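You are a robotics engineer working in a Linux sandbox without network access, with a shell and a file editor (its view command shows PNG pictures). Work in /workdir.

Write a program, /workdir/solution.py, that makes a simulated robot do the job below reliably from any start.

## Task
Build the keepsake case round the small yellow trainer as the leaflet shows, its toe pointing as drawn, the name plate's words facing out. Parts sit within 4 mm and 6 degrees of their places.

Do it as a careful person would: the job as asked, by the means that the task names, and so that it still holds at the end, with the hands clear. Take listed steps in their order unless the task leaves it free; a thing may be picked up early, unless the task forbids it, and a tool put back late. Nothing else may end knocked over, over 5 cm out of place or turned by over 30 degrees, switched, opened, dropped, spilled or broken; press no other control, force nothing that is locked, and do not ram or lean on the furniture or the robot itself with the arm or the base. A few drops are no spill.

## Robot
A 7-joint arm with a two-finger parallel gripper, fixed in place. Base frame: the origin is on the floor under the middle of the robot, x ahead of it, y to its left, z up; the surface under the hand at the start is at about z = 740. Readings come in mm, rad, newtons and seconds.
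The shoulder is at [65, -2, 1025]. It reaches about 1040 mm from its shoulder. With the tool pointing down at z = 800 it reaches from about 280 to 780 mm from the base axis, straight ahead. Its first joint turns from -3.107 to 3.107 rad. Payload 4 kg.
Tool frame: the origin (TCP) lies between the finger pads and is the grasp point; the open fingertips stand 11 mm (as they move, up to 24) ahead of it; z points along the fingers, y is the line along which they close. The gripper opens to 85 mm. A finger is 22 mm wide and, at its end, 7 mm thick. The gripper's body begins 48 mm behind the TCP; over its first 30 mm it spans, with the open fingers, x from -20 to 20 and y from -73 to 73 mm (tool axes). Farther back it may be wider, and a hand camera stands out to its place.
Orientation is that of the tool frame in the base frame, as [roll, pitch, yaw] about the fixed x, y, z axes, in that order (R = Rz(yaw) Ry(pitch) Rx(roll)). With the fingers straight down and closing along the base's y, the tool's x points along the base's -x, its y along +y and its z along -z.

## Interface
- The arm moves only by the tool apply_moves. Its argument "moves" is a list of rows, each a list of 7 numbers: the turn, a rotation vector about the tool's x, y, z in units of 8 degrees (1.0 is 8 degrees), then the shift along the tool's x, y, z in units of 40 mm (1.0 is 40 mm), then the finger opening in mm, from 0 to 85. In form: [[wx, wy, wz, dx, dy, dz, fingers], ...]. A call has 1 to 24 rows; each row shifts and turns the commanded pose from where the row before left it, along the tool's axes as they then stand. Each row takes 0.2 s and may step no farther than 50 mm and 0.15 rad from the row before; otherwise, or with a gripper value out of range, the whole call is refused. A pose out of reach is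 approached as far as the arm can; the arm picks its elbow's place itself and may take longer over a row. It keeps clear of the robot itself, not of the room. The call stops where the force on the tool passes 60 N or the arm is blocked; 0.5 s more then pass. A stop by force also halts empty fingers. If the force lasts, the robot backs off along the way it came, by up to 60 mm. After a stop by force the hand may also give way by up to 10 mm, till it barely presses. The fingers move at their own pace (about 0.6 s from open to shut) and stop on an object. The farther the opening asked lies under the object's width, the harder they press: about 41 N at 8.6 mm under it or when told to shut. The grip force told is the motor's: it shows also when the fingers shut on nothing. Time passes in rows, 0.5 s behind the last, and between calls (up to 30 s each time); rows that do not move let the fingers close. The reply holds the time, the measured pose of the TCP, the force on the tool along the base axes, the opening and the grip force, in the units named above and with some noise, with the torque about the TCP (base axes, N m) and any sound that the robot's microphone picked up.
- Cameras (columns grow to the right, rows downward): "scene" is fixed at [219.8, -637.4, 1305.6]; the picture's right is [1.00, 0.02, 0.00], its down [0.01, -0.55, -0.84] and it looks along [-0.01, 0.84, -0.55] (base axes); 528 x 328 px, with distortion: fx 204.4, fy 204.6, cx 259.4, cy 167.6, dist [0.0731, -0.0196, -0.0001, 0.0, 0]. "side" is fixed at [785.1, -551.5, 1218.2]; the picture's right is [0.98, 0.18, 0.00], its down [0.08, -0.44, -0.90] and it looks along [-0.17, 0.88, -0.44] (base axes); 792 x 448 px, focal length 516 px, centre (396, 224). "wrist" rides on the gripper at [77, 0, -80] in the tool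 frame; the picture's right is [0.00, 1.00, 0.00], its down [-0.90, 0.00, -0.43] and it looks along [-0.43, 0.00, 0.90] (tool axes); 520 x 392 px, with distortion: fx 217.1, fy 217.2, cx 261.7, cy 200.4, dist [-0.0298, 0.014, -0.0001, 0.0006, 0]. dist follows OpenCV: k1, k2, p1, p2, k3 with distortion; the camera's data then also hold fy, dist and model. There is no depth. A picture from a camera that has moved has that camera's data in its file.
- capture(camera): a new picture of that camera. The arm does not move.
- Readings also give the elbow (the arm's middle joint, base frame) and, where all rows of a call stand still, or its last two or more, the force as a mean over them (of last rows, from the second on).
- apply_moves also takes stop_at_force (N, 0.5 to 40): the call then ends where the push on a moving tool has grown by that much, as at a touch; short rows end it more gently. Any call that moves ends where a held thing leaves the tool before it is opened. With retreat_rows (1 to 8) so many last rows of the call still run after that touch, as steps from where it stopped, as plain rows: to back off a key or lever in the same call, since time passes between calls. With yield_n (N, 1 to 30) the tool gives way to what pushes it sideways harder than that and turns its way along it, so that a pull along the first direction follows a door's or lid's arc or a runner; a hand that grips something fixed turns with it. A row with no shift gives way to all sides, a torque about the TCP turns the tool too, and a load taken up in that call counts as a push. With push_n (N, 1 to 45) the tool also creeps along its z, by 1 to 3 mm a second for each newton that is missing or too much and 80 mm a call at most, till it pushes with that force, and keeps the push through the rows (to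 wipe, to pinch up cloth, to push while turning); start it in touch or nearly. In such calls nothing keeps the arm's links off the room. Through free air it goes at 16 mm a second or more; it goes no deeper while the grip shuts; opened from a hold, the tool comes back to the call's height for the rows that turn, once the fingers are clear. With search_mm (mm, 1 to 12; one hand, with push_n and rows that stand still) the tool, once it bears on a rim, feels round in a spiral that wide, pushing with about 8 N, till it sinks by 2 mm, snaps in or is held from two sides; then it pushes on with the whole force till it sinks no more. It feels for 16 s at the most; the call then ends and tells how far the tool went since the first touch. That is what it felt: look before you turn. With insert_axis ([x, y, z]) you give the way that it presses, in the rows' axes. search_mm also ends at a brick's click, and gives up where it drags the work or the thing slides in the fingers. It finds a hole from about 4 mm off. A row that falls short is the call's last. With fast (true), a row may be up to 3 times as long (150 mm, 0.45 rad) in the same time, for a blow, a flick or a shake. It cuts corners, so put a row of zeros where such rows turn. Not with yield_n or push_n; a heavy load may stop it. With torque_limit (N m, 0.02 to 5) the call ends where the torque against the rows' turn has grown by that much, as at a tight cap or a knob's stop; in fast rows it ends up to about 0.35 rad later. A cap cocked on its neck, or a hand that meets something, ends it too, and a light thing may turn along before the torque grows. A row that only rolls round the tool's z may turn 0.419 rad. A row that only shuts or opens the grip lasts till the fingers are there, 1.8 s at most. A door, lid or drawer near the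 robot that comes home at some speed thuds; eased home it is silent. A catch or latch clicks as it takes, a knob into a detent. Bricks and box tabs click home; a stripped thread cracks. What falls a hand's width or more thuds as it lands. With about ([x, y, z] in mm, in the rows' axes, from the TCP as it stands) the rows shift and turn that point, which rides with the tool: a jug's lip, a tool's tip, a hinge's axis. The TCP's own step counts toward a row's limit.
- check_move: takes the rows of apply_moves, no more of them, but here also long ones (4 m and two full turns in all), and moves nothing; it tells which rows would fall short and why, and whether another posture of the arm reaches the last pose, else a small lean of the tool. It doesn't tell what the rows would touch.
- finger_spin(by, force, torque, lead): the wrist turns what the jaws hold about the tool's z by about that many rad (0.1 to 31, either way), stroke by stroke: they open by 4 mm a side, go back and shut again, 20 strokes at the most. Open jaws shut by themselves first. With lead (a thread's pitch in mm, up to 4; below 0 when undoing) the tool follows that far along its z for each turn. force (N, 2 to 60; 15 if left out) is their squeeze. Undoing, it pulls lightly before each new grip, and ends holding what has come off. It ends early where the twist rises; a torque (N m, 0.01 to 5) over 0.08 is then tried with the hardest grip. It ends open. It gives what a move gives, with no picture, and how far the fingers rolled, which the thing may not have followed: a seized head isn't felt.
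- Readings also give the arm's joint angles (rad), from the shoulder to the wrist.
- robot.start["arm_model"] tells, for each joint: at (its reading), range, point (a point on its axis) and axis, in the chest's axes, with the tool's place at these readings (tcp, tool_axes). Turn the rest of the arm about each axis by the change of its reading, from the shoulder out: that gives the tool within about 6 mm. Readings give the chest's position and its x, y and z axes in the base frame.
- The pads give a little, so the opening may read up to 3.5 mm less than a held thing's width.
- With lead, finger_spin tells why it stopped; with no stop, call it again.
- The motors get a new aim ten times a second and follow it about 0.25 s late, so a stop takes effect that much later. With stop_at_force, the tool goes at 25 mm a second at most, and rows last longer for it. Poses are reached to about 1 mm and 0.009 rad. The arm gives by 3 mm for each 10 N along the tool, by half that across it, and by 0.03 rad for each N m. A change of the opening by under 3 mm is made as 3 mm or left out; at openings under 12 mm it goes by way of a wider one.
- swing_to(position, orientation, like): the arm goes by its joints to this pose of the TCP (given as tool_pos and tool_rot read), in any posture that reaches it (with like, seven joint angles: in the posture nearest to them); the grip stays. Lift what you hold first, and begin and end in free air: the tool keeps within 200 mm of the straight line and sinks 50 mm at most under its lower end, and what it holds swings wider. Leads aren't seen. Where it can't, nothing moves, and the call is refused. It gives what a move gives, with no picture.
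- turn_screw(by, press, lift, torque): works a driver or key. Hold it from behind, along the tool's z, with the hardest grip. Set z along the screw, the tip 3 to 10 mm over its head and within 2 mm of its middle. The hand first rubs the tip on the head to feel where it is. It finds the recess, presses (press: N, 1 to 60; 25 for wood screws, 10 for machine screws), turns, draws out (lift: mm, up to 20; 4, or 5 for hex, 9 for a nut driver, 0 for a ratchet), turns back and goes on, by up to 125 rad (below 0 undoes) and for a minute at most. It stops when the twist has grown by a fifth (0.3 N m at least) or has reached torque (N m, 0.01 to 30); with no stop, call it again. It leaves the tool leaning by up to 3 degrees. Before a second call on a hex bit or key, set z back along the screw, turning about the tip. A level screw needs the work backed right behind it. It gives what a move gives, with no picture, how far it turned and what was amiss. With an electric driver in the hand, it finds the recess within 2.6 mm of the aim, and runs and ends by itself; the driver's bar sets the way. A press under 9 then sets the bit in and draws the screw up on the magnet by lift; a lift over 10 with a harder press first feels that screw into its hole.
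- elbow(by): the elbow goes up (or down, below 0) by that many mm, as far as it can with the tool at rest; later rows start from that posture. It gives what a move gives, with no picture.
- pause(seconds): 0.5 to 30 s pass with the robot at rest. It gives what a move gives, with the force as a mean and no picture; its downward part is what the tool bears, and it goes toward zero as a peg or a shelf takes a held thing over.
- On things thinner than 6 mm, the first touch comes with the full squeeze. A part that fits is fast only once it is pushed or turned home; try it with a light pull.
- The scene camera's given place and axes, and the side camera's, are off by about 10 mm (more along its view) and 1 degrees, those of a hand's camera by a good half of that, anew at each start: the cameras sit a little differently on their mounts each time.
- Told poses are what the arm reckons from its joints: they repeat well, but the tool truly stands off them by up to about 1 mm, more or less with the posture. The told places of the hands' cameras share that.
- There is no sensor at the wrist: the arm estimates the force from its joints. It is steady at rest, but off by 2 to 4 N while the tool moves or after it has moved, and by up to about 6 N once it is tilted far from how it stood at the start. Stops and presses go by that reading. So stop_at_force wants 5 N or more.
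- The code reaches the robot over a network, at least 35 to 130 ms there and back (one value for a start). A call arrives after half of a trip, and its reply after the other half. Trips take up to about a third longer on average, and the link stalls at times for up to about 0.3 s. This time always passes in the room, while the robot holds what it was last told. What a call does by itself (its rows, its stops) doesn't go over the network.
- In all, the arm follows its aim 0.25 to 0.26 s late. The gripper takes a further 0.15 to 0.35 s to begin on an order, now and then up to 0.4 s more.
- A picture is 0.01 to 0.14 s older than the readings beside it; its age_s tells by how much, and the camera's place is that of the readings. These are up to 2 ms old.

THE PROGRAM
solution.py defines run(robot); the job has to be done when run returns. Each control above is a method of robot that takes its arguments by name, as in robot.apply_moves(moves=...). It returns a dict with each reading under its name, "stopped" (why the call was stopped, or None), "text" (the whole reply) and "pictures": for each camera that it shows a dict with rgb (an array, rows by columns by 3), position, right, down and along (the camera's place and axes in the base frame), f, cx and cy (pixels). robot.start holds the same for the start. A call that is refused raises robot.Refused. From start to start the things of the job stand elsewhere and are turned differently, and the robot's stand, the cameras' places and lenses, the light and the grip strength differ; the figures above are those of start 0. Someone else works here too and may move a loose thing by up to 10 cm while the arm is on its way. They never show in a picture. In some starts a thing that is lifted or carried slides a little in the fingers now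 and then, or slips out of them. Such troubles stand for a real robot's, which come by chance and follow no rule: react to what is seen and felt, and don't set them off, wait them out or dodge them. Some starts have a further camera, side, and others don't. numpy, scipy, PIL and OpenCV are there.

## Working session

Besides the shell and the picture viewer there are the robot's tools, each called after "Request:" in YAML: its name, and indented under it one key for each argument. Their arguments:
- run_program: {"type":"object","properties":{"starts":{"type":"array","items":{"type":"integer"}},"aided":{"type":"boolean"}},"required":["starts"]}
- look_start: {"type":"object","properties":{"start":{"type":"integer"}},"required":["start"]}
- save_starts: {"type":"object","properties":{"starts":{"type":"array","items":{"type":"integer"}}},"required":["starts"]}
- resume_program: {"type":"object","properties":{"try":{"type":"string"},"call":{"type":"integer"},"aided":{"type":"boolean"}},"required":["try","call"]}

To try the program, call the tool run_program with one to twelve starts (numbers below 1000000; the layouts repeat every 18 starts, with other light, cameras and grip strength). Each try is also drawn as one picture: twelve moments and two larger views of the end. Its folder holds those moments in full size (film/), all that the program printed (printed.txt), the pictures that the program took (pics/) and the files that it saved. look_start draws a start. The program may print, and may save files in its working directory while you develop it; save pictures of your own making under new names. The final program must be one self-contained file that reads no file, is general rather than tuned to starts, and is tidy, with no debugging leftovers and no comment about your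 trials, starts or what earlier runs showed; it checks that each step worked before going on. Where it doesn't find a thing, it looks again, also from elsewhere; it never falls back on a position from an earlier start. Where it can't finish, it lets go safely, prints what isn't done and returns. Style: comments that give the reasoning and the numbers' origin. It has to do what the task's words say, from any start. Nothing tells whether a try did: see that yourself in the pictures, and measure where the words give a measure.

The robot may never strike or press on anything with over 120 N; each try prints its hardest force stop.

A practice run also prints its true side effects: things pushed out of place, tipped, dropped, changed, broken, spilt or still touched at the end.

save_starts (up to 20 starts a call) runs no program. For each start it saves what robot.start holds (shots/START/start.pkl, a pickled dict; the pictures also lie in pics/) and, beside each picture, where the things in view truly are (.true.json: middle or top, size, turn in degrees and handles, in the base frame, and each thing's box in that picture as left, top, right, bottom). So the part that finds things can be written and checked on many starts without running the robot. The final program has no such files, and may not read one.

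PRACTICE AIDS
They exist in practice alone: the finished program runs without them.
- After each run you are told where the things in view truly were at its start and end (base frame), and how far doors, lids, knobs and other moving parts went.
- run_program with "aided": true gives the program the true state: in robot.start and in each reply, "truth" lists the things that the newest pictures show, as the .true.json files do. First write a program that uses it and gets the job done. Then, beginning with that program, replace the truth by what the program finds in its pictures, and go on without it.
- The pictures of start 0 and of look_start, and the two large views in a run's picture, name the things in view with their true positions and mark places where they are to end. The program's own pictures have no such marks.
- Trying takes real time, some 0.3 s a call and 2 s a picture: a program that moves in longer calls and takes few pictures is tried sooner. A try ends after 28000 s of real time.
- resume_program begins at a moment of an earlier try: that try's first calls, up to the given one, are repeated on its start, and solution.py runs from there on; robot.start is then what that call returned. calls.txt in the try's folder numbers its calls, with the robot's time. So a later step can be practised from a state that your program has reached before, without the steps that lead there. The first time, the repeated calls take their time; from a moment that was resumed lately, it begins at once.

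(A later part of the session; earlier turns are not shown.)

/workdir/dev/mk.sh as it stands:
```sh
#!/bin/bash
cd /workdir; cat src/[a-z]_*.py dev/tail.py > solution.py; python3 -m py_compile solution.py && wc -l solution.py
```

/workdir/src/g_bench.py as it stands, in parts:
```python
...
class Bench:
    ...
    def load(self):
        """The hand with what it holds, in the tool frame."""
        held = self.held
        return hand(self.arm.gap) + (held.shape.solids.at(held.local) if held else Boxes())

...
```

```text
 623.9 v58 in hand: lid {sup 0.72/0.17 n57 d [-1.  -0.  -0.5 -0.  -1.4  0. ] ±[0.2 0.1 0.3 0.1 0.2 0.1] TRUE-EST[-3.2 -0.2 0.1 yaw -0.2 tilt 1]} believed TRUE-EST[-1.9 -0.2 0.3 yaw -0.2 tilt 1]
 623.9 v58 case: base {sup 0.00/0.00 n0 d [0. 0. 0. 0. 0. 0.] ±[1.5 1.5 0.4 0.  0.  0.5] TRUE-EST[0.3 0.1 -0.5 yaw -0.0 tilt 0]}
 628.7 v58 entry: lid (0, 0) 3.1 [-0.5  0.1 -1.8]
   [apply_moves] 630.6 stopped=stopped in row 4: the force on the tool changed by as much as was asked; the commanded pose now lies on the row's line, as far along as the tool got sound=None F=[-2.3, 0.2, 0.5] gap=14.0
 630.6 v58 home: lid 2.1 [-2.3  0.2  0.5]
 635.6 v58 entry: lid [1.3 0. ] 2.6 [-0.2  1.3 -2.6]
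 637.1 v58 home: lid 2.4 [-2.4 -0.2  6.3]
 642.2 v58 entry: lid [0.65 1.13] 3.2 [ 0.8  0.4 -2.1]
   [apply_moves] 644.0 stopped=stopped in row 4: the force on the tool changed by as much as was asked; the commanded pose now lies on the row's line, as far along as the tool got sound=None F=[0.0, -0.4, -0.1] gap=14.0
 644.0 v58 home: lid 2.7 [ 0.  -0.4 -0.1]
 649.0 v58 entry: lid [-0.65  1.13] 3.0 [ 0.4  0.2 -0.2]
   [apply_moves] 650.9 stopped=stopped in row 4: the force on the tool changed by as much as was asked; the commanded pose now lies on the row's line, as far along as the tool got sound=None F=[-0.7, -0.2, 1.7] gap=14.0
 650.9 v58 home: lid 2.7 [-0.7 -0.2  1.7]
 655.9 v58 entry: lid [-1.3  0. ] 2.8 [ 1.5  0.6 -2.1]
 657.3 v58 home: lid 0.9 [0.1 0.2 3.2]
   TRUTH NEW oak case lid [442.0, 267.0, 870.0] 48.0 0 was [443.0, 267.0, 893.0] 48.0
 668.7 v59 case: base {sup 0.00/0.00 n0 d [0. 0. 0. 0. 0. 0.] ±[1.5 1.5 0.4 0.  0.  0.5] TRUE-EST[0.3 0.1 -0.5 yaw -0.0 tilt 0]}
 679.3 v61 found again: base {sup 0.61/0.50 n28 d [ 0.1 -0.1 -0.   0.   0.  -0.4] ±[0.5 0.3 0.4 0.  0.  0.2] TRUE-EST[-69.3 1.3 -0.5 yaw -2.0 tilt 0]}
 679.3 v61 placed: lid {sup 0.17/0.00 n127 d [-4.2 -1.9  0.5  0.5 -1.8 -0.3] ±[0.3 0.1 0.4 0.4 0.2 0.1] TRUE-EST[-65.9 1.7 1.5 yaw -1.7 tilt 0]} [-5.3  -2.25  0.51  0.53 -1.75 -0.3 ]
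The case is built.
cpu 35

start 10: the program ran to its end; ended at 152 s after 71 calls; force stops 0; side effects: none; picture: runs/013_start10/film.png
truly, at the start (base frame, mm): oak case base middle [515.0, 301.0, 750.0], turned -152.0 degrees; case back wall middle [267.0, 556.0, 809.0], turned 46.0 degrees; grooved post middle [592.0, 132.0, 809.0], turned -42.0 degrees; grooved post middle [636.0, 92.0, 809.0], turned -42.0 degrees; small yellow trainer middle [702.0, 208.0, 785.0], turned 48.0 degrees; short pane middle [319.0, 410.0, 799.0], turned 46.0 degrees; short pane middle [416.0, 511.0, 799.0], turned 46.0 degrees; long pane middle [317.0, 509.0, 799.0], turned 46.0 degrees; name plate middle [578.0, 73.0, 764.0], turned -42.0 degrees; oak case lid middle [865.0, 72.0, 767.0], turned -14.0 degrees; pane rack middle [318.0, 508.0, 753.0], turned -44.0 degrees
truly, at the end (base frame, mm): oak case base middle [515.0, 301.0, 750.0], turned -152.0 degrees; case back wall middle [544.0, 248.0, 805.0], turned -152.0 degrees; grooved post middle [592.0, 133.0, 810.0], turned -44.0 degrees; grooved post middle [636.0, 92.0, 809.0], turned -42.0 degrees; small yellow trainer middle [702.0, 208.0, 785.0], turned 48.0 degrees; short pane middle [319.0, 410.0, 799.0], turned 46.0 degrees; short pane middle [416.0, 511.0, 799.0], turned 46.0 degrees; long pane middle [317.0, 509.0, 799.0], turned 46.0 degrees; name plate middle [578.0, 73.0, 764.0], turned -42.0 degrees; oak case lid middle [865.0, 72.0, 767.0], turned -14.0 degrees; case lid board middle [720.0, 117.0, 752.0], turned -42.0 degrees; leaflet middle [742.0, 497.0, 873.0], turned -48.0 degrees
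   0.   0. ] ±[0.1 0.  0.1 0.  0.  0. ] TRUE-EST[-0.6 0.6 -1.5 yaw -0.3 tilt 0]} {sup 0.90/0.81 n224 d [-0.3 -0.1 -0.4  0.   0.   0. ] ±[0.1 0.  0.2 0.  0.  0. ] TRUE-EST[-0.3 0.7 -1.1 yaw -0.3 tilt 0]}
  92.2 v10 gripped: back wall [ 0.09  0.   -0.11  0.   -0.11 -0.  ] {sup 0.91/0.89 n88 d [ 0.1  0.   1.   0.2  0.2 -0. ] ±[0.2 0.1 1.2 0.1 0.2 0. ] TRUE-EST[-0.3 0.6 -0.5 yaw -0.2 tilt 0]} believed TRUE-EST[-0.5 0.6 -1.5 yaw -0.2 tilt 0]
 111.0 v11 in hand: back wall {sup 0.90/0.89 n89 d [ 0.1  0.   0.1  0.1 -0.   0. ] ±[0.2 0.1 1.2 0.1 0.2 0. ] TRUE-EST[-0.3 0.3 -0.9 yaw 0.0 tilt 0]} believed TRUE-EST[-0.4 0.2 -1.0 yaw -0.0 tilt 0]
 111.0 v11 case: base {sup 0.97/0.95 n117 d [ 0.3 -0.2  0.   0.   0.   0.1] ±[0.1 0.1 0.2 0.  0.  0.1] TRUE-EST[-0.1 0.4 -0.5 yaw -0.0 tilt 0]}
 115.6 v11 entry: back wall (0, 0) 6.7 [-0.3  0.1 -1.1]
 117.4 v11 home: back wall 1.0 [-0.5 -0.4  3.5]
 117.4 v11 handy: [0. 0. 0. 0. 0. 0.]
   TRUTH NEW case back wall [544.0, 248.0, 805.0] -152.0 0 was [544.0, 248.0, 829.0] -152.0
 128.6 v12 case: base {sup 0.98/0.97 n168 d [-0.2  0.8 -0.1  0.   0.  -0. ] ±[0.1 0.1 0.2 0.  0.  0.1] TRUE-EST[0.0 -0.4 -0.4 yaw -0.0 tilt 0]}
 128.6 v12 placed: back wall {sup 0.91/0.87 n289 d [-0.1 -0.3  0.9  0.   0.   0. ] ±[0.1 0.1 0.1 0.  0.  0. ] TRUE-EST[-0.6 -0.2 -0.4 yaw -0.0 tilt 0]} [-0.11 -0.34  0.86  0.    0.    0.02]
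 133.3 v13 located: left post {sup 0.89/0.86 n65 d [-0.6 -0.2  0.1  0.   0.  -0.5] ±[0.1 0.1 0.5 0.  0.  0.6] TRUE-EST[0.5 0.6 -0.5 yaw 0.6 tilt 0]}
 133.3 v13 plan: left post 1.2 [ -0.    -0.    -9.58   0.   180.     0.  ]
 142.3 v14 before the grip: left post {sup 0.92/0.89 n178 d [0.1 0.4 1.3 0.  0.  0.6] ±[0.1 0.1 0.2 0.  0.  0.4] TRUE-EST[0.4 0.1 -1.7 yaw 0.1 tilt 0]} {sup 0.89/0.87 n126 d [0.  0.1 0.2 0.  0.  0.8] ±[0.3 0.1 0.4 0.  0.  0.5] TRUE-EST[0.3 -0.0 -1.9 yaw -0.8 tilt 0]}
 149.0 v15 gripped: left post [ 0.38  0.    0.05 -0.    0.    0.  ] {sup 0.93/0.75 n69 d [-0.1  0.   0.3 -0.4  0.1 -0.1] ±[0.5 0.1 0.6 0.1 0.3 0.3] TRUE-EST[0.3 -0.1 -1.5 yaw -0.1 tilt 0]} believed TRUE-EST[0.4 0.2 -1.7 yaw -0.0 tilt 0]
   [apply_moves] 151.9 stopped=stopped in row 4: the held thing left the tool; the commanded pose is now the measured one sound=None F=[-0.6, -1.3, 0.1] gap=3.8
left post: the left post slipped out of the fingers
left post: there is no clear way for the hand
left post: there is no clear way for the hand
left post: there is no clear way for the hand
Not finished: there is no clear way for the hand.
cpu 25

start 11: the program ran to its end; ended at 700 s after 352 calls; force stops 0; side effects: none; picture: runs/013_start11/film.png
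truly, at the start (base frame, mm): oak case base middle [336.0, 259.0, 750.0], turned 46.0 degrees; case back wall middle [162.0, 521.0, 809.0], turned 43.0 degrees; grooved post middle [485.0, 66.0, 809.0], turned -43.0 degrees; grooved post middle [529.0, 25.0, 809.0], turned -43.0 degrees; small yellow trainer middle [596.0, 140.0, 785.0], turned 47.0 degrees; short pane middle [206.0, 373.0, 799.0], turned 43.0 degrees; short pane middle [308.0, 468.0, 799.0], turned 43.0 degrees; long pane middle [209.0, 472.0, 799.0], turned 43.0 degrees; name plate middle [471.0, 7.0, 764.0], turned -43.0 degrees; oak case lid middle [740.0, -17.0, 767.0], turned 147.0 degrees; pane rack middle [210.0, 470.0, 753.0], turned -47.0 degrees
truly, at the end (base frame, mm): oak case base middle [336.0, 259.0, 750.0], turned 46.0 degrees; case back wall middle [292.0, 301.0, 804.0], turned 46.0 degrees; grooved post middle [286.0, 150.0, 804.0], turned 46.0 degrees; grooved post middle [443.0, 312.0, 805.0], turned 136.0 degrees; small yellow trainer middle [329.0, 265.0, 797.0], turned 45.0 degrees; short pane middle [250.0, 185.0, 810.0], turned -44.0 degrees; short pane middle [407.0, 348.0, 810.0], turned -44.0 degrees; long pane middle [364.0, 231.0, 810.0], turned 46.0 degrees; name plate middle [383.0, 213.0, 767.0], turned 46.0 degrees; oak case lid middle [329.0, 266.0, 870.0], turned -134.0 degrees; pane rack middle [210.0, 470.0, 753.0], turned -47.0 degrees; leaflet middle [602.0, 508.0, 873.0], turned -49.0 degrees; case lid board middle [613.0, 50.0, 752.0], turned -43.0 degrees
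-0.0 tilt 0]} believed TRUE-EST[-0.5 0.7 -0.5 yaw -0.2 tilt 0]
 627.1 v67 in hand: name plate {sup 0.95/0.95 n56 d [ 0.7  0.1 -1.  -0.2 -1.1  0.2] ±[0.5 0.2 0.6 0.2 0.4 0.2] TRUE-EST[-0.5 0.2 -2.1 yaw 0.1 tilt 0]} believed TRUE-EST[-0.4 0.6 -1.1 yaw -0.1 tilt 0]
 627.1 v67 case: base {sup 0.88/0.79 n102 d [ 0.  -0.3  0.4  0.   0.   0. ] ±[0.1 0.  0.1 0.  0.  0. ] TRUE-EST[0.1 0.7 -0.9 yaw 0.1 tilt 0]}
 631.9 v67 entry: name plate (0, 0) 1.8 [0.8 1.1 0.6]
 632.9 v67 home: name plate 0.5 [ 0.8 -0.1  4.9]
   TRUTH NEW name plate [383.0, 213.0, 767.0] 46.0 0 was [382.0, 213.0, 787.0] 46.0
 650.3 v68 case: base {sup 0.80/0.78 n106 d [0.1 0.  0.1 0.  0.  0. ] ±[0.1 0.1 0.2 0.  0.  0.1] TRUE-EST[0.0 0.7 -0.6 yaw 0.0 tilt 0]}
 650.3 v68 placed: name plate {sup 0.95/0.84 n55 d [0.2 0.4 0.1 1.  0.  0.1] ±[0.2 0.4 0.3 0.8 0.  0.2] TRUE-EST[-0.6 0.4 -0.1 yaw -0.1 tilt 0]} [ 0.25 -0.09  0.07  0.98  0.    0.14]
 655.6 v69 located: lid {sup 0.93/0.83 n136 d [-0.1  0.1 -0.1  0.4 -0.1 -0.3] ±[0.2 0.1 0.4 0.3 0.2 0.1] TRUE-EST[0.9 -0.2 0.3 yaw -0.0 tilt 4]}
 655.6 v69 plan: lid 1.8 [   2.2    -0.      6.46   -0.   -170.     -0.  ]
 664.8 v70 before the grip: lid {sup 0.80/0.62 n240 d [ 0.1  0.2 -0.2  0.6  0.1  0.1] ±[0.1 0.1 0.2 0.1 0.1 0.1] TRUE-EST[0.8 -0.2 0.6 yaw -0.1 tilt 4]} {sup 0.77/0.73 n119 d [ 0.6 -0.  -1.7 -0.4  1.9  0.2] ±[0.1 0.1 0.3 0.2 0.2 0.1] TRUE-EST[-0.5 -0.4 2.2 yaw -0.3 tilt 4]}
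 670.5 v71 gripped: lid [-0.45 -0.    0.32 -0.   -0.04  0.  ] {sup 0.65/0.60 n55 d [-2.5  0.1  1.2 -0.   1.3 -0. ] ±[0.2 0.1 0.2 0.2 0.2 0.2] TRUE-EST[-1.2 -0.4 2.2 yaw -0.3 tilt 4]} believed TRUE-EST[0.8 -0.4 0.6 yaw -0.3 tilt 4]
 682.4 v72 in hand: lid {sup 0.71/0.17 n51 d [-0.3  0.2 -0.3  0.2  0.2 -0.1] ±[0.2 0.1 0.2 0.1 0.2 0.1] TRUE-EST[-0.3 0.0 0.8 yaw -0.2 tilt 0]} believed TRUE-EST[-0.0 0.1 1.0 yaw -0.1 tilt 0]
 682.4 v72 case: base {sup 0.00/0.00 n0 d [0. 0. 0. 0. 0. 0.] ±[1.5 1.5 0.4 0.  0.  0.5] TRUE-EST[0.0 0.7 -0.5 yaw 0.0 tilt 0]}
 687.0 v72 entry: lid (0, 0) 2.9 [-0.3  0.5 -0.9]
 688.5 v72 home: lid -0.4 [1.4 0.7 3.9]
   TRUTH NEW oak case lid [329.0, 266.0, 870.0] -134.0 0 was [329.0, 266.0, 893.0] -134.0
 699.4 v73 case: base {sup 0.95/0.95 n19 d [ 0.4  0.1 -0.   0.   0.  -0. ] ±[0.5 0.1 0.4 0.  0.  0.1] TRUE-EST[-0.4 0.5 -0.5 yaw 0.0 tilt 0]}
 699.4 v73 placed: lid {sup 0.68/0.07 n131 d [ 0.3 -0.2  0.3  0.6  0.1  0.1] ±[0.1 0.1 0.1 0.1 0.1 0.1] TRUE-EST[-0.1 0.5 -0.3 yaw -0.1 tilt 0]} [ 0.33 -0.58  0.32  0.64  0.12  0.07]
The case is built.
cpu 37

start 12: the program ran to its end; ended at 615 s after 308 calls; force stops 0; side effects: none; picture: runs/013_start12/film.png
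truly, at the start (base frame, mm): oak case base middle [500.0, 302.0, 750.0], turned 48.0 degrees; case back wall middle [246.0, 567.0, 809.0], turned 45.0 degrees; grooved post middle [594.0, 128.0, 809.0], turned -50.0 degrees; grooved post middle [633.0, 82.0, 809.0], turned -50.0 degrees; small yellow trainer middle [714.0, 187.0, 785.0], turned 40.0 degrees; short pane middle [294.0, 420.0, 799.0], turned 45.0 degrees; short pane middle [393.0, 519.0, 799.0], turned 45.0 degrees; long pane middle [294.0, 519.0, 799.0], turned 45.0 degrees; name plate middle [573.0, 71.0, 764.0], turned -50.0 degrees; oak case lid middle [795.0, -21.0, 767.0], turned -46.0 degrees; pane rack middle [295.0, 518.0, 753.0], turned -45.0 degrees
truly, at the end (base frame, mm): oak case base middle [500.0, 301.0, 750.0], turned 48.0 degrees; case back wall middle [455.0, 342.0, 805.0], turned 48.0 degrees; grooved post middle [455.0, 190.0, 805.0], turned 48.0 degrees; grooved post middle [605.0, 359.0, 805.0], turned 138.0 degrees; small yellow trainer middle [493.0, 309.0, 797.0], turned 49.0 degrees; short pane middle [418.0, 224.0, 810.0], turned -42.0 degrees; short pane middle [568.0, 393.0, 810.0], turned -42.0 degrees; long pane middle [530.0, 275.0, 810.0], turned 48.0 degrees; name plate middle [550.0, 258.0, 767.0], turned 48.0 degrees; oak case lid middle [493.0, 308.0, 870.0], turned 48.0 degrees; pane rack middle [295.0, 518.0, 753.0], turned -45.0 degrees; leaflet middle [692.0, 570.0, 873.0], turned -43.0 degrees; case lid board middle [719.0, 95.0, 752.0], turned -50.0 degrees
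believed TRUE-EST[0.1 1.0 -0.7 yaw 0.3 tilt 0]
 543.2 v52 in hand: name plate {sup 0.95/0.95 n56 d [ 0.8  0.1 -1.4 -0.1 -1.3  0. ] ±[0.5 0.2 0.7 0.2 0.4 0.2] TRUE-EST[-0.4 0.1 -1.9 yaw 0.0 tilt 0]} believed TRUE-EST[-0.3 0.7 -0.6 yaw 0.0 tilt 0]
 543.2 v52 case: base {sup 0.97/0.91 n88 d [ 1.  -0.9  0.3  0.   0.  -0.1] ±[0.1 0.1 0.1 0.  0.  0.1] TRUE-EST[-0.7 0.5 -0.8 yaw -0.1 tilt 0]}
 547.9 v52 entry: name plate (0, 0) 1.2 [ 0.7 -0.1  0.6]
 548.9 v52 home: name plate 0.7 [ 0.4 -1.2  4.4]
   TRUTH NEW name plate [550.0, 258.0, 767.0] 48.0 0 was [548.0, 257.0, 787.0] 48.0
 565.1 v53 case: base {sup 0.75/0.69 n112 d [-0.8  0.8  0.2  0.   0.   0.1] ±[0.1 0.1 0.2 0.  0.  0.1] TRUE-EST[0.1 -0.3 -0.7 yaw -0.2 tilt 0]}
 565.1 v53 placed: name plate {sup 0.89/0.82 n53 d [0.5 0.4 0.1 1.  0.  0.2] ±[0.2 0.4 0.3 0.8 0.  0.3] TRUE-EST[0.9 -0.8 -0.1 yaw -0.4 tilt 0]} [ 0.45 -0.06  0.09  0.95  0.    0.18]
 569.4 v54 located: lid {sup 0.69/0.61 n134 d [ 1.   0.1  0.6 -0.8  0.  -0.2] ±[0.2 0.1 0.3 0.3 0.2 0.1] TRUE-EST[-0.8 -1.4 -0.3 yaw -0.3 tilt 4]}
 569.4 v54 plan: lid 2.6 [   4.33   -0.      5.88   -0.   -160.     -0.  ]
 579.4 v55 before the grip: lid {sup 0.73/0.65 n256 d [ 0.  -0.4 -0.5  1.1 -0.  -0.1] ±[0.1 0.1 0.2 0.1 0.1 0.1] TRUE-EST[-0.8 -0.7 0.2 yaw -0.1 tilt 4]} {sup 0.86/0.77 n104 d [-0.1 -0.  -0.8  0.4  0.3  0. ] ±[0.1 0.1 0.4 0.2 0.2 0.1] TRUE-EST[-0.8 -0.5 1.0 yaw -0.2 tilt 4]}
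 585.2 v56 gripped: lid [-0.32 -0.    0.18 -0.    0.04  0.  ] {sup 0.87/0.71 n63 d [-2.2  0.1  0.9 -0.1  1.6  0.1] ±[0.2 0.1 0.3 0.1 0.2 0.1] TRUE-EST[-1.7 -0.6 1.8 yaw -0.2 tilt 4]} believed TRUE-EST[-0.2 -0.5 0.2 yaw -0.3 tilt 4]
 597.2 v57 in hand: lid {sup 0.76/0.71 n58 d [-1.1 -0.   0.6  0.1  0.9  0.3] ±[0.2 0.1 0.2 0.1 0.2 0.1] TRUE-EST[-1.8 0.2 1.0 yaw 0.0 tilt 0]} believed TRUE-EST[-1.1 0.1 0.1 yaw -0.2 tilt 0]
 597.2 v57 case: base {sup 0.00/0.00 n0 d [0. 0. 0. 0. 0. 0.] ±[1.5 1.5 0.4 0.  0.  0.5] TRUE-EST[0.1 -0.3 -0.5 yaw -0.2 tilt 0]}
 601.9 v57 entry: lid (0, 0) 2.9 [ 0.5  0.2 -2.1]
 603.2 v57 home: lid -0.4 [ 1.5 -0.1  1. ]
   TRUTH NEW oak case lid [493.0, 308.0, 870.0] 48.0 0 was [493.0, 309.0, 892.0] 48.0
 614.7 v58 case: base {sup 0.90/0.90 n20 d [ 0.4 -0.2  0.1  0.   0.   0. ] ±[0.5 0.2 0.4 0.  0.  0.1] TRUE-EST[-0.3 -0.1 -0.6 yaw -0.2 tilt 0]}
 614.7 v58 placed: lid {sup 0.70/0.43 n126 d [-2.3  0.5  0.6  0.2 -1.3 -0. ] ±[0.1 0.1 0.1 0.2 0.1 0.1] TRUE-EST[2.4 0.4 -0.7 yaw -0.2 tilt 0]} [-3.06  0.39  0.62  0.19 -1.26 -0.02]
The case is built.
cpu 30
```

```bash
cd /workdir; echo S2; grep -v "entry\|apply_moves\|home" runs/013_start2/printed.txt | cut -c1-260 | sed -n 8,40p; grep "entry\|home" runs/013_start2/printed.txt | head -8; echo; for s in 0 3 4 5 6 7 8 9 10 11 12; do echo S$s; grep "in hand" runs/013_start$s/printed.txt | sed 's/.*in hand: //; s/{.*believed//' | tr '\n' ';' | sed 's/TRUE-EST//g'; echo; done
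```

```text
S2
  74.6 v8 located: back wall {sup 0.88/0.77 n234 d [ 0.6  0.2  0.8  0.   0.  -0.1] ±[0.1 0.  0.1 0.  0.  0. ] TRUE-EST[-0.7 -0.2 -1.5 yaw 0.4 tilt 0]}
  74.6 v8 plan: back wall 0.9 [  0.     0.   -12.03 180.     0.     0.  ]
  85.1 v9 before the grip: back wall {sup 0.87/0.86 n442 d [-0.  -0.1 -0.   0.   0.  -0. ] ±[0.1 0.  0.1 0.  0.  0. ] TRUE-EST[-0.7 -0.1 -1.5 yaw 0.5 tilt 0]} {sup 0.84/0.81 n195 d [-0.1 -0.1  0.   0.   0.   0. ] ±[0.1 0.  0.3 0.  0.  0. ] TRUE-EST[-0.6 0.0 -1
  91.6 v10 gripped: back wall [-0.43 -0.    0.15 -0.    0.    0.  ] {sup 0.74/0.71 n62 d [-0.2  0.1  1.3  0.1  0.   0.1] ±[0.2 0.1 1.6 0.1 0.2 0.1] TRUE-EST[-0.6 -0.1 0.8 yaw 0.5 tilt 0]} believed TRUE-EST[-0.8 -0.2 -0.5 yaw 0.4 tilt 0]
 105.4 v11 in hand: back wall {sup 0.74/0.69 n62 d [-0.3  0.1  0.7  0.1  0.1  0.1] ±[0.2 0.2 1.6 0.1 0.3 0.1] TRUE-EST[-0.1 0.0 -0.5 yaw 0.4 tilt 0]} believed TRUE-EST[-0.4 -0.1 -1.2 yaw 0.3 tilt 0]
 105.4 v11 case: base {sup 0.98/0.97 n127 d [-0.2  0.1  0.2  0.   0.  -0.1] ±[0.1 0.1 0.2 0.  0.  0.1] TRUE-EST[0.4 0.5 -0.7 yaw 0.2 tilt 0]}
 111.8 v11 handy: [0. 0. 0. 0. 0. 0.]
   TRUTH NEW case back wall [539.0, 369.0, 805.0] 56.0 0 was [539.0, 369.0, 829.0] 56.0
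 123.3 v12 case: base {sup 0.98/0.95 n168 d [ 0.  -0.1 -0.2  0.   0.   0.1] ±[0.1 0.1 0.2 0.  0.  0.1] TRUE-EST[-0.5 0.1 -0.3 yaw 0.1 tilt 0]}
 123.3 v12 placed: back wall {sup 0.95/0.93 n288 d [-0.1 -0.3  0.8  0.   0.   0. ] ±[0.1 0.1 0.1 0.  0.  0. ] TRUE-EST[-0.3 0.2 -0.3 yaw 0.1 tilt 0]} [-0.13 -0.27  0.76  0.    0.    0.01]
 130.7 v13 located: left post {sup 0.81/0.71 n68 d [-0.2 -0.6  0.   0.   0.  -0.3] ±[0.1 0.1 0.5 0.  0.  0.6] TRUE-EST[-0.5 0.3 -0.6 yaw 0.7 tilt 0]}
 130.7 v13 plan: left post 1.1 [  0.     0.    -9.58 180.     0.     0.  ]
 140.1 v14 before the grip: left post {sup 0.85/0.78 n176 d [-0.  -0.1  0.3  0.   0.  -0.1] ±[0.1 0.1 0.2 0.  0.  0.4] TRUE-EST[-0.5 0.4 -0.9 yaw 0.8 tilt 0]} {sup 0.89/0.80 n106 d [-0.2 -0.1 -0.1  0.   0.   0.6] ±[0.3 0.1 0.4 0.  0.  0.6] TRUE-EST[-0.3 0.5 -0
 146.4 v15 gripped: left post [-0.15 -0.    0.16 -0.    0.17  0.  ] {sup 0.83/0.60 n92 d [-0.6  0.2  0.1  0.3  0.5  0. ] ±[0.5 0.1 0.7 0.1 0.3 0.3] TRUE-EST[-0.9 -0.3 0.2 yaw 0.7 tilt 0]} believed TRUE-EST[-1.2 -0.3 0.1 yaw 0.7 tilt 0]
 162.8 v16 in hand: left post {sup 0.96/0.90 n84 d [-0.7  0.2  2.4  0.1  0.7 -0. ] ±[0.6 0.1 0.7 0.1 0.3 0.3] TRUE-EST[-0.6 0.6 -0.5 yaw -0.1 tilt 0]} believed TRUE-EST[-0.9 0.5 -2.9 yaw -0.0 tilt 0]
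 162.8 v16 case: base {sup 1.00/1.00 n95 d [-0.1 -0.2 -0.1  0.   0.   0.1] ±[0.1 0.1 0.3 0.  0.  0.1] TRUE-EST[-0.4 0.3 -0.4 yaw 0.1 tilt 0]}
left post: the left post does not go in
 253.2 v17 in hand: left post {sup 0.99/0.90 n82 d [-0.2  0.2  2.8  0.1  0.3 -0. ] ±[0.6 0.1 0.7 0.1 0.3 0.3] TRUE-EST[-0.9 1.0 -0.9 yaw -0.0 tilt 0]} believed TRUE-EST[-0.9 0.8 -3.7 yaw 0.0 tilt 0]
 253.2 v17 case: base {sup 1.00/1.00 n95 d [-0.8 -0.5 -0.2  0.   0.  -0.1] ±[0.1 0.1 0.3 0.  0.  0.1] TRUE-EST[-0.4 0.2 -0.3 yaw 0.1 tilt 0]}
left post: the left post does not go in
 348.1 v18 in hand: left post {sup 0.92/0.73 n84 d [0.2 0.2 2.7 0.1 1.3 0. ] ±[0.6 0.1 0.7 0.1 0.4 0.3] TRUE-EST[-1.5 0.5 -1.2 yaw -0.0 tilt 0]} believed TRUE-EST[-0.5 0.3 -3.9 yaw -0.0 tilt 0]
 348.1 v18 case: base {sup 1.00/1.00 n95 d [-0.6  1.6 -0.2  0.   0.  -0.5] ±[0.1 0.1 0.2 0.  0.  0.1] TRUE-EST[-0.0 0.8 -0.3 yaw -0.4 tilt 0]}
left post: the left post does not go in
   TRUTH NEW oak case base [588.0, 333.0, 750.0] 56.0 0 was [589.0, 336.0, 750.0] 56.0
 446.7 v19 in hand: left post {sup 0.88/0.82 n84 d [ 0.5  0.2  2.4 -0.   2.  -0. ] ±[0.6 0.1 0.7 0.1 0.3 0.3] TRUE-EST[-2.2 0.8 -1.4 yaw 0.6 tilt 0]} believed TRUE-EST[-0.4 0.6 -3.9 yaw 0.6 tilt 0]
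 446.7 v19 case: base {sup 0.98/0.94 n94 d [-0.4 -1.9 -0.1  0.   0.   0.2] ±[0.1 0.1 0.3 0.  0.  0.1] TRUE-EST[-0.8 0.8 -0.4 yaw 0.4 tilt 0]}
left post: the left post does not go in
Not finished: the left post does not go in.
cpu 27
 110.2 v11 entry: back wall (0, 0) 6.5 [-1.8 -1.7  1.8]
 111.8 v11 home: back wall 0.9 [-1.9  0.2  4.6]
 167.4 v16 entry: left post (0, 0) 6.5 [ 0.  -1.1  1.3]
 169.2 v16 home: left post 2.7 [-1.2 -3.2  8.4]
 174.3 v16 entry: left post [1.3 0. ] 14.4 [ 0.3 -0.6  3. ]
 178.2 v16 entry: left post [0.65 1.13] 15.1 [-0.9 -1.5  2.2]
 182.6 v16 entry: left post [-0.65  1.13] 6.3 [ 1.2 -1.   2.1]
 184.2 v16 home: left post 2.6 [ 0.  -2.1  8.5]

S0
back wall  [0.2 1.4 -0.6 yaw -0.0 tilt 0];left post  [0.1 1.0 -1.1 yaw 0.9 tilt 0];right post  [1.3 -0.1 -1.3 yaw -0.1 tilt 0];trainer  [1.2 1.1 0.3 yaw 0.1 tilt 1];
S3
back wall  [-0.9 -0.8 -0.9 yaw 0.3 tilt 0];left post  [-0.6 -0.0 -0.5 yaw -0.5 tilt 1];right post  [-0.0 1.1 -1.2 yaw -0.3 tilt 0];
S4
back wall  [-0.5 0.6 -0.8 yaw 0.2 tilt 0];left post  [-0.1 0.2 -1.0 yaw 0.2 tilt 0];right post  [0.6 0.2 -0.7 yaw 0.1 tilt 0];trainer  [0.1 0.5 0.0 yaw 0.1 tilt 1];left pane  [0.0 0.2 -0.2 yaw -0.2 tilt 0];
S5
back wall  [0.3 -0.2 -0.9 yaw -0.2 tilt 0];left post  [0.2 0.7 0.0 yaw 0.5 tilt 0];right post  [0.3 -0.5 -0.4 yaw -0.6 tilt 0];trainer  [0.5 -0.4 -0.3 yaw -0.4 tilt 0];left pane  [0.6 -0.3 -0.3 yaw -0.4 tilt 0];right pane  [-0.9 0.3 -0.5 yaw 0.4 tilt 0];long pane  [-0.8 0.2 0.4 yaw -0.5 tilt 0];name plate  [0.4 0.4 -1.0 yaw -0.3 tilt 0];lid  [0.0 0.6 0.1 yaw -0.2 tilt 0];
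S6
back wall  [-0.2 -0.1 -0.3 yaw 0.2 tilt 0];left post  [0.1 -0.6 -1.2 yaw 0.6 tilt 0];right post  [0.2 0.1 -0.1 yaw -0.5 tilt 0];
S7
back wall  [-0.1 0.2 -0.9 yaw -0.4 tilt 0];left post  [0.3 0.3 -1.6 yaw 0.4 tilt 0];right post  [0.4 -0.3 -0.9 yaw -0.5 tilt 0];trainer  [0.5 0.1 -1.2 yaw 0.6 tilt 0];
S8
back wall  [-0.3 -0.7 -1.0 yaw -0.2 tilt 0];left post  [0.0 0.2 -1.0 yaw 0.1 tilt 0];
S9
back wall  [-0.6 -0.5 -1.1 yaw -0.0 tilt 0];left post  [-0.5 0.4 -0.9 yaw 0.2 tilt 0];right post  [-0.5 0.1 0.2 yaw -0.0 tilt 0];trainer  [0.4 -1.6 -1.2 yaw -0.9 tilt 1];left pane  [0.6 0.2 0.9 yaw -0.4 tilt 0];right pane  [0.2 0.1 -0.4 yaw -0.2 tilt 0];long pane  [-0.3 -0.2 0.7 yaw 0.3 tilt 0];name plate  [-0.3 -0.2 -0.3 yaw -0.3 tilt 0];lid  [-1.9 -0.2 0.3 yaw -0.2 tilt 1];
S10
back wall  [-0.4 0.2 -1.0 yaw -0.0 tilt 0];
S11
back wall  [-0.4 0.3 -0.5 yaw 0.3 tilt 0];left post  [-0.2 0.6 -1.0 yaw -0.0 tilt 0];right post  [-0.0 0.2 -0.9 yaw 0.3 tilt 0];trainer  [0.1 -1.2 -1.4 yaw -0.8 tilt 0];left pane  [-0.0 -0.3 -0.3 yaw -0.1 tilt 0];right pane  [-1.1 0.1 -0.1 yaw 0.0 tilt 0];long pane  [-1.0 0.4 -0.2 yaw 0.1 tilt 0];name plate  [-0.4 0.6 -1.1 yaw -0.1 tilt 0];lid  [-0.0 0.1 1.0 yaw -0.1 tilt 0];
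S12
back wall  [0.3 0.2 -0.6 yaw -0.2 tilt 0];left post  [0.5 0.2 -0.9 yaw -0.0 tilt 0];right post  [0.2 0.1 -1.1 yaw -0.0 tilt 0];trainer  [0.7 0.7 -1.0 yaw 0.9 tilt 0];left pane  [0.5 0.1 -0.1 yaw -0.3 tilt 0];right pane  [0.9 0.4 0.1 yaw -0.4 tilt 0];long pane  [0.5 0.1 -0.4 yaw -0.2 tilt 0];name plate  [-0.3 0.7 -0.6 yaw 0.0 tilt 0];lid  [-1.1 0.1 0.1 yaw -0.2 tilt 0];
```

```bash
cd /workdir && python3 - <<'E'
import pickle,numpy as np
for s in [0,2,3,4,5,6,7,8,9,10,11,12]:
    V=pickle.load(open(f'runs/013_start{s}/views.pkl','rb')); last={}
    for i,v in enumerate(V):
        for t in v['truth']:
            if t['name'] in('oak case base','pane rack','case lid board','leaflet') or t['name'] in ('oak case lid','small yellow trainer','name plate','long pane') and t['centre'][2]<800:
                l=last.get(t['name'])
                if l and np.linalg.norm(np.subtract(l['centre'],t['centre']))>2.5 and np.linalg.norm(np.subtract(l['centre'],t['centre']))<130: print(s,i,t['name'],l['centre'],l['yaw'],'->',t['centre'],t['yaw'],v['held'] and v['held'][0])
                last[t['name']]=t
E
```

```text
4 12 oak case base [568.0, 385.0, 750.0] 44.0 -> [557.0, 376.0, 750.0] 54.0 None
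5 47 name plate [509.0, 399.0, 786.0] 147.0 -> [510.0, 399.0, 767.0] 147.0 None
7 12 oak case base [597.0, 330.0, 750.0] -135.0 -> [590.0, 327.0, 750.0] -133.0 None
8 12 oak case base [607.0, 282.0, 750.0] 70.0 -> [596.0, 277.0, 750.0] 74.0 None
9 24 small yellow trainer [643.0, 98.0, 785.0] 52.0 -> [638.0, 68.0, 785.0] 52.0 None
9 47 long pane [276.0, 430.0, 799.0] 42.0 -> [278.0, 428.0, 799.0] 42.0 long pane
9 54 name plate [385.0, 316.0, 788.0] -132.0 -> [385.0, 316.0, 767.0] -132.0 None
11 68 name plate [382.0, 213.0, 787.0] 46.0 -> [383.0, 213.0, 767.0] 46.0 None
12 46 long pane [294.0, 519.0, 799.0] 45.0 -> [296.0, 517.0, 799.0] 45.0 long pane
12 53 name plate [548.0, 257.0, 787.0] 48.0 -> [550.0, 258.0, 767.0] 48.0 None
```

```bash
cd /workdir && wc -l src/*.py dev/*.py dev/mk.sh && cat src/a_geom.py src/b_arm.py src/c_see.py
```

```text
  143 src/a_geom.py
  130 src/b_arm.py
   57 src/c_see.py
   76 src/d_search.py
  130 src/e_fit.py
  217 src/f_things.py
  211 src/g_bench.py
  230 src/h_job.py
   11 dev/cal0.py
   46 dev/cal1.py
   43 dev/exp_mech.py
   22 dev/load5.py
   14 dev/mont.py
   64 dev/motion.py
   46 dev/off.py
   23 dev/plan.py
   21 dev/shoe3d.py
    8 dev/t.py
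   49 dev/tail.py
   42 dev/vis0.py
    2 dev/mk.sh
 1585 total
"""Build the keepsake case round the trainer, in the leaflet's order.

Units are mm and degrees; a pose is a 4x4 matrix in the robot's base frame.
"""
import copy
import itertools

import cv2
import numpy as np
from scipy.spatial.transform import Rotation


class Trouble(Exception):
    """A step didn't work; the text says what was seen or felt."""


# --------------------------------------------------------------------------- poses

def shift(x=0.0, y=0.0, z=0.0):
    pose = np.eye(4)
    pose[:3, 3] = x, y, z
    return pose


def turn(x=0.0, y=0.0, z=0.0):
    """The turn by a rotation vector in degrees."""
    pose = np.eye(4)
    pose[:3, :3] = cv2.Rodrigues(np.radians([x, y, z]))[0]
    return pose


def step(six):
    """A shift (mm) followed by a turn (degrees)."""
    return shift(*six[:3]) @ turn(*six[3:])


def six_of(pose):
    """The inverse of step()."""
    return np.r_[pose[:3, 3], Rotation.from_matrix(pose[:3, :3]).as_rotvec(degrees=True)]


def inv(pose):
    return np.linalg.inv(pose)


def carry(pose, points):
    return np.asarray(points, float) @ pose[:3, :3].T + pose[:3, 3]


def yaw_of(pose):
    return np.degrees(np.arctan2(pose[1, 0], pose[0, 0]))


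def wrap(angle):
    return (angle + 180.0) % 360.0 - 180.0


def pointing_down(heading, lean=0.0):
    """The tool with its camera's side (x) towards `heading`.

    A lean above 0 tips the fingers away from that side and lowers the camera.
    """
    return turn(z=heading) @ turn(x=180) @ turn(y=-lean)


# --------------------------------------------------------------------------- boxes

class Boxes:
    """Solids as boxes: middles (n, 3), axes (n, 3, 3, in columns) and half sizes (n, 3)."""

    def __init__(self, middle=(), axes=(), half=()):
        self.middle = np.reshape(middle, (-1, 3))
        self.axes = np.reshape(axes, (-1, 3, 3))
        self.half = np.reshape(half, (-1, 3))

    @staticmethod
    def of(*spans):
        """Boxes from (x0, x1, y0, y1, z0, z1)."""
        ends = np.array(spans, float).reshape(-1, 3, 2)
        return Boxes(ends.mean(2), [np.eye(3)] * len(ends), np.ptp(ends, axis=2) / 2)

    def at(self, pose):
        return Boxes(carry(pose, self.middle), pose[:3, :3] @ self.axes, self.half)

    def __add__(self, other):
        return Boxes(np.r_[self.middle, other.middle], np.r_[self.axes, other.axes],
                     np.r_[self.half, other.half])

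    @property
    def heights(self):
        """The lowest and the highest z."""
        reach = (np.abs(self.axes[:, 2]) * self.half).sum(1)
        return (self.middle[:, 2] - reach).min(), (self.middle[:, 2] + reach).max()

    def gap(self, other, far=60.0):
        """The least gap to other boxes, up to `far`, by separating axes (never too wide)."""
        apart = other.middle[None] - self.middle[:, None]
        sizes = np.linalg.norm(self.half, axis=1)[:, None] + np.linalg.norm(other.half, axis=1)
        i, j = np.nonzero(np.linalg.norm(apart, axis=2) < sizes + far)
        if not len(i):
            return far
        a, b = self.axes[i].transpose(0, 2, 1), other.axes[j].transpose(0, 2, 1)
        ways = np.concatenate([a, b, np.cross(a[:, :, None], b[:, None]).reshape(-1, 9, 3)], 1)
        length = np.linalg.norm(ways, axis=2)
        gaps = (np.abs(np.einsum('nwk,nk->nw', ways, apart[i, j]))
                - np.einsum('nwa,na->nw', np.abs(ways @ self.axes[i]), self.half[i])
                - np.einsum('nwa,na->nw', np.abs(ways @ other.axes[j]), other.half[j]))
        gaps = np.where(length > 1e-3, gaps / np.maximum(length, 1e-3), -np.inf)
        return min(far, gaps.max(1).min())

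    def hide(self, eye, points, slack=0.7):
        """Which points lie behind a box, seen from `eye`; the boxes are shrunk by `slack`."""
        start = np.einsum('bk,bka->ba', eye - self.middle, self.axes)[:, None]
        way = np.einsum('pk,bka->bpa', points - eye, self.axes)
        way = np.where(np.abs(way) < 1e-9, 1e-9, way)
        half = np.maximum(self.half - slack, 0.2)[:, None]
        one, two = (-half - start) / way, (half - start) / way
        enter, leave = np.minimum(one, two).max(2), np.maximum(one, two).min(2)
        return ((enter < leave) & (enter < 1) & (leave > 0)).any(0)


def fingertip(opening):
    """How far the tips stand ahead of the TCP: 24 mm shut and 11 mm open, along an arc."""
    return 24.0 - 13.0 * (opening / 85.0) ** 2


def fingers(opening):
    """The fingers, their links and the palm in the tool frame, measured in pictures of them."""
    tip, pad = fingertip(opening), opening / 2
    wide = max(62.0, pad + 31)
    spans = [(-20, 20, -wide, wide, -100, -48)]
    for side in (-1, 1):
        spans += [(-11, 11, side * pad, side * (pad + 7.5), tip - 20, tip),
                  (-11, 11, side * pad, side * (pad + 14), tip - 38, tip - 20),
                  (-20, 20, side * (pad + 3), side * (pad + 31), -62, tip - 38)]
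    return Boxes.of(*spans)


def hand(opening):
    """The fingers with what is behind them: the wrist, its plug and the camera."""
    return fingers(opening) + Boxes.of((-42, 42, -42, 42, -350, -95), (-53, -28, -18, 18, -120, -80),
                                       (35, 98, -24, 24, -160, -80))


# --------------------------------------------------------------------------- the arm

class Arm:
    """Moves the tool, and keeps the commanded pose (`aim`) that rows are relative to."""

    # The wrist joint lies 309.5 mm behind the TCP. The arm holds it 265 (folded) to 735 mm
    # (stretched) from the shoulder. The last joint ends at 3.05 rad; beyond 2.45 the arm starts
    # to swing its elbow.
    WRIST, FOLD, STRETCH, ROLL = 309.5, 272.0, 728.0, 2.45

    def __init__(self, robot):
        self.robot = robot
        self.reading = robot.start
        self.aim = self.pose
        self.opening = 85.0
        model = robot.start['arm_model']
        chest = np.array(robot.start['chest axes']).T
        self.rest = np.array(model['at'])
        self.points = np.array(model['point']) @ chest.T + robot.start['chest position']
        self.axes = np.array(model['axis']) @ chest.T
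        self.axes /= np.linalg.norm(self.axes, axis=1)[:, None]
        self.rest_pose = self.pose
        self.rest_pose[:3, 3] = chest @ model['tcp'] + robot.start['chest position']
        self.shoulder = np.r_[self.points[0, :2], self.points[1, 2]]

    @property
    def pose(self):
        pose = shift(*self.reading['tool_pos'])
        pose[:3, :3] = Rotation.from_euler('xyz', self.reading['tool_rot']).as_matrix()
        return pose

    @property
    def gap(self):
        return self.reading['finger_gap']

    @property
    def force(self):
        return np.array(self.reading['wrist_force'])

    # ---- reach

    def bearing(self, point):
        return np.degrees(np.arctan2(point[1] - self.shoulder[1], point[0] - self.shoulder[0]))

    def spare_reach(self, pose):
        """How far the wrist could still go towards the shoulder or away from it."""
        distance = np.linalg.norm(carry(pose, (0, 0, -self.WRIST)) - self.shoulder)
        return min(self.STRETCH - distance, distance - self.FOLD)

    def roll(self, pose):
        """About where the last joint stands (degrees) with the elbow upright."""
        heading = np.degrees(np.arctan2(pose[0, 1], -pose[1, 1]))
        return wrap(heading - self.bearing(carry(pose, (0, 0, -self.WRIST))))

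    def forward(self, joints):
        """The tool's pose at these joint angles, and its Jacobian (in m and rad)."""
        moved, points, axes = np.eye(4), [], []
        for point, axis, angle in zip(self.points, self.axes, joints - self.rest):
            points.append(carry(moved, point))
            axes.append(moved[:3, :3] @ axis)
            moved = moved @ shift(*point) @ turn(*np.degrees(axis * angle)) @ shift(*-point)
        pose = moved @ self.rest_pose
        return pose, np.hstack([np.cross(axes, pose[:3, 3] - np.array(points)) / 1000, axes]).T

    def posture(self, pose):
        """Joint angles for a pose, the elbow swung aside only as far as the last joint needs."""
        roll, free, best = np.radians(self.roll(pose)), [0, 1, 3, 4, 5, 6], None
        joints = np.array([np.radians(self.bearing(pose[:3, 3])), 0.7, 0, 1.3, 0, 1.15, roll])
        for swivel in (0.0, 0.3, 0.6, 0.9):
            joints[2] = -swivel * np.sign(roll)
            for _ in range(40):
                now, jacobian = self.forward(joints)
                miss = np.r_[(pose[:3, 3] - now[:3, 3]) / 1000,
                             cv2.Rodrigues(pose[:3, :3] @ now[:3, :3].T)[0].ravel()]
                if np.abs(miss).max() < 1e-3:
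                    break
                jacobian = jacobian[:, free]
                change = jacobian.T @ np.linalg.solve(jacobian @ jacobian.T + 1e-4 * np.eye(6), miss)
                joints[free] += change * min(1.0, 0.3 / np.abs(change).max())
                joints[3] = max(joints[3], 0.1)
            if best is None or np.abs(miss).max() < 5e-3 and abs(joints[6]) < abs(best[6]):
                best = joints.copy()
            if abs(best[6]) < self.ROLL:
                break
        return best

    # ---- moves

    def swing(self, pose, joints=None):
        joints = self.posture(pose) if joints is None else joints
        try:
            self.reading = self.robot.swing_to(
                position=pose[:3, 3].tolist(), like=joints.tolist(),
                orientation=Rotation.from_matrix(pose[:3, :3]).as_euler('xyz').tolist())
        except self.robot.Refused as refusal:
            raise Trouble(f'a swing was refused ({refusal})')
        self.aim = self.pose if self.reading['stopped'] else pose
        return self.reading['stopped']

    def line(self, *poses, speed=100.0, **options):
        """Go straight from pose to pose at `speed` mm/s; returns why it was stopped, if it was."""
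        rows, aims = [], [self.aim]
        for pose in poses:
            whole = six_of(inv(aims[-1]) @ pose)
            # A row lasts 0.2 s. Turns count as if at an arm of 170 mm, which is 3 mm a degree.
            length = max(np.linalg.norm(whole[:3]), 3 * np.linalg.norm(whole[3:]))
            count, start = max(1, int(np.ceil(length / (0.2 * speed)))), aims[-1]
            for k in range(1, count + 1):
                aims.append(start @ step(whole * k / count))
                row = six_of(inv(aims[-2]) @ aims[-1])
                rows.append([*(row[3:] / 8).tolist(), *(row[:3] / 40).tolist(), self.opening])
        for first in range(0, len(rows), 24):
            self.reading = self.robot.apply_moves(moves=rows[first:first + 24], **options)
            if self.reading['stopped']:
                # After a stop the robot aims at the point of the way that the tool has come to.
                way = [start @ step(share * six_of(inv(start) @ end))
                       for start, end in zip(aims, aims[1:]) for share in np.arange(0, 1, 0.05)]
                self.aim = min(way, key=lambda aim, at=self.pose: np.linalg.norm(aim[:3, 3] - at[:3, 3]))
                return self.reading['stopped']
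        self.aim = aims[-1]
        return None

    def fingers(self, opening):
        self.opening = float(opening)
        self.reading = self.robot.apply_moves(moves=[[0, 0, 0, 0, 0, 0, self.opening]])

    def rest_a_moment(self):
        self.reading = self.robot.pause(seconds=0.5)


# --------------------------------------------------------------------------- pictures

class View:
    """A picture of the wrist camera, with the hand as it stood."""

    def __init__(self, picture, tool, opening):
        self.rgb = picture['rgb']
        self.image = self.rgb.astype(np.float32)
        self.tool = tool
        self.focal = np.array([picture['f'], picture.get('fy', picture['f'])])
        self.centre = np.array([picture['cx'], picture['cy']])
        self.dist = picture.get('dist', [0.0] * 5)
        self.in_front = fingers(opening).at(tool)

    def behind(self, solids):
        """The same view, knowing of more that is in the way."""
        view = copy.copy(self)
        view.in_front = self.in_front + solids
        return view

    def pixels(self, points, mount):
        """Where points (..., 3) show; `mount` is the camera's pose in the tool frame."""
        local = carry(inv(self.tool @ mount), points)
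        depth = np.maximum(local[..., 2], 1.0)
        x, y = np.clip(local[..., 0] / depth, -2, 2), np.clip(local[..., 1] / depth, -2, 2)
        k1, k2, p1, p2, k3 = self.dist
        r = x * x + y * y
        gain = 1 + r * (k1 + r * (k2 + r * k3))
        bent = [x * gain + 2 * p1 * x * y + p2 * (r + 2 * x * x),
                y * gain + p1 * (r + 2 * y * y) + 2 * p2 * x * y]
        return np.stack(bent, -1) * self.focal + self.centre

    def eye(self, mount):
        return (self.tool @ mount)[:3, 3]

    def shows(self, points, mount):
        """Which points (n, 3) are in the picture and not behind the fingers."""
        pixels = self.pixels(points, mount)
        inside = ((pixels > 3) & (pixels < np.array(self.rgb.shape[1::-1]) - 4)).all(1)
        inside[inside] = ~self.in_front.hide(self.eye(mount), points[inside], slack=-1.5)
        return inside


def told_mount(picture, tool):
    """The wrist camera's pose in the tool frame as told, which is off by up to some 12 mm."""
    camera = shift(*picture['position'])
    axes = np.column_stack([picture['right'], picture['down'], picture['along']])
    camera[:3, :3] = Rotation.from_matrix(axes).as_matrix()
    return inv(tool) @ camera


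def sample(image, pixels):
    """The image's values at pixels (rows, columns, 2), between the pixel centres too."""
    return cv2.remap(image, pixels.astype(np.float32), None, cv2.INTER_CUBIC,
                     borderMode=cv2.BORDER_REPLICATE)
```

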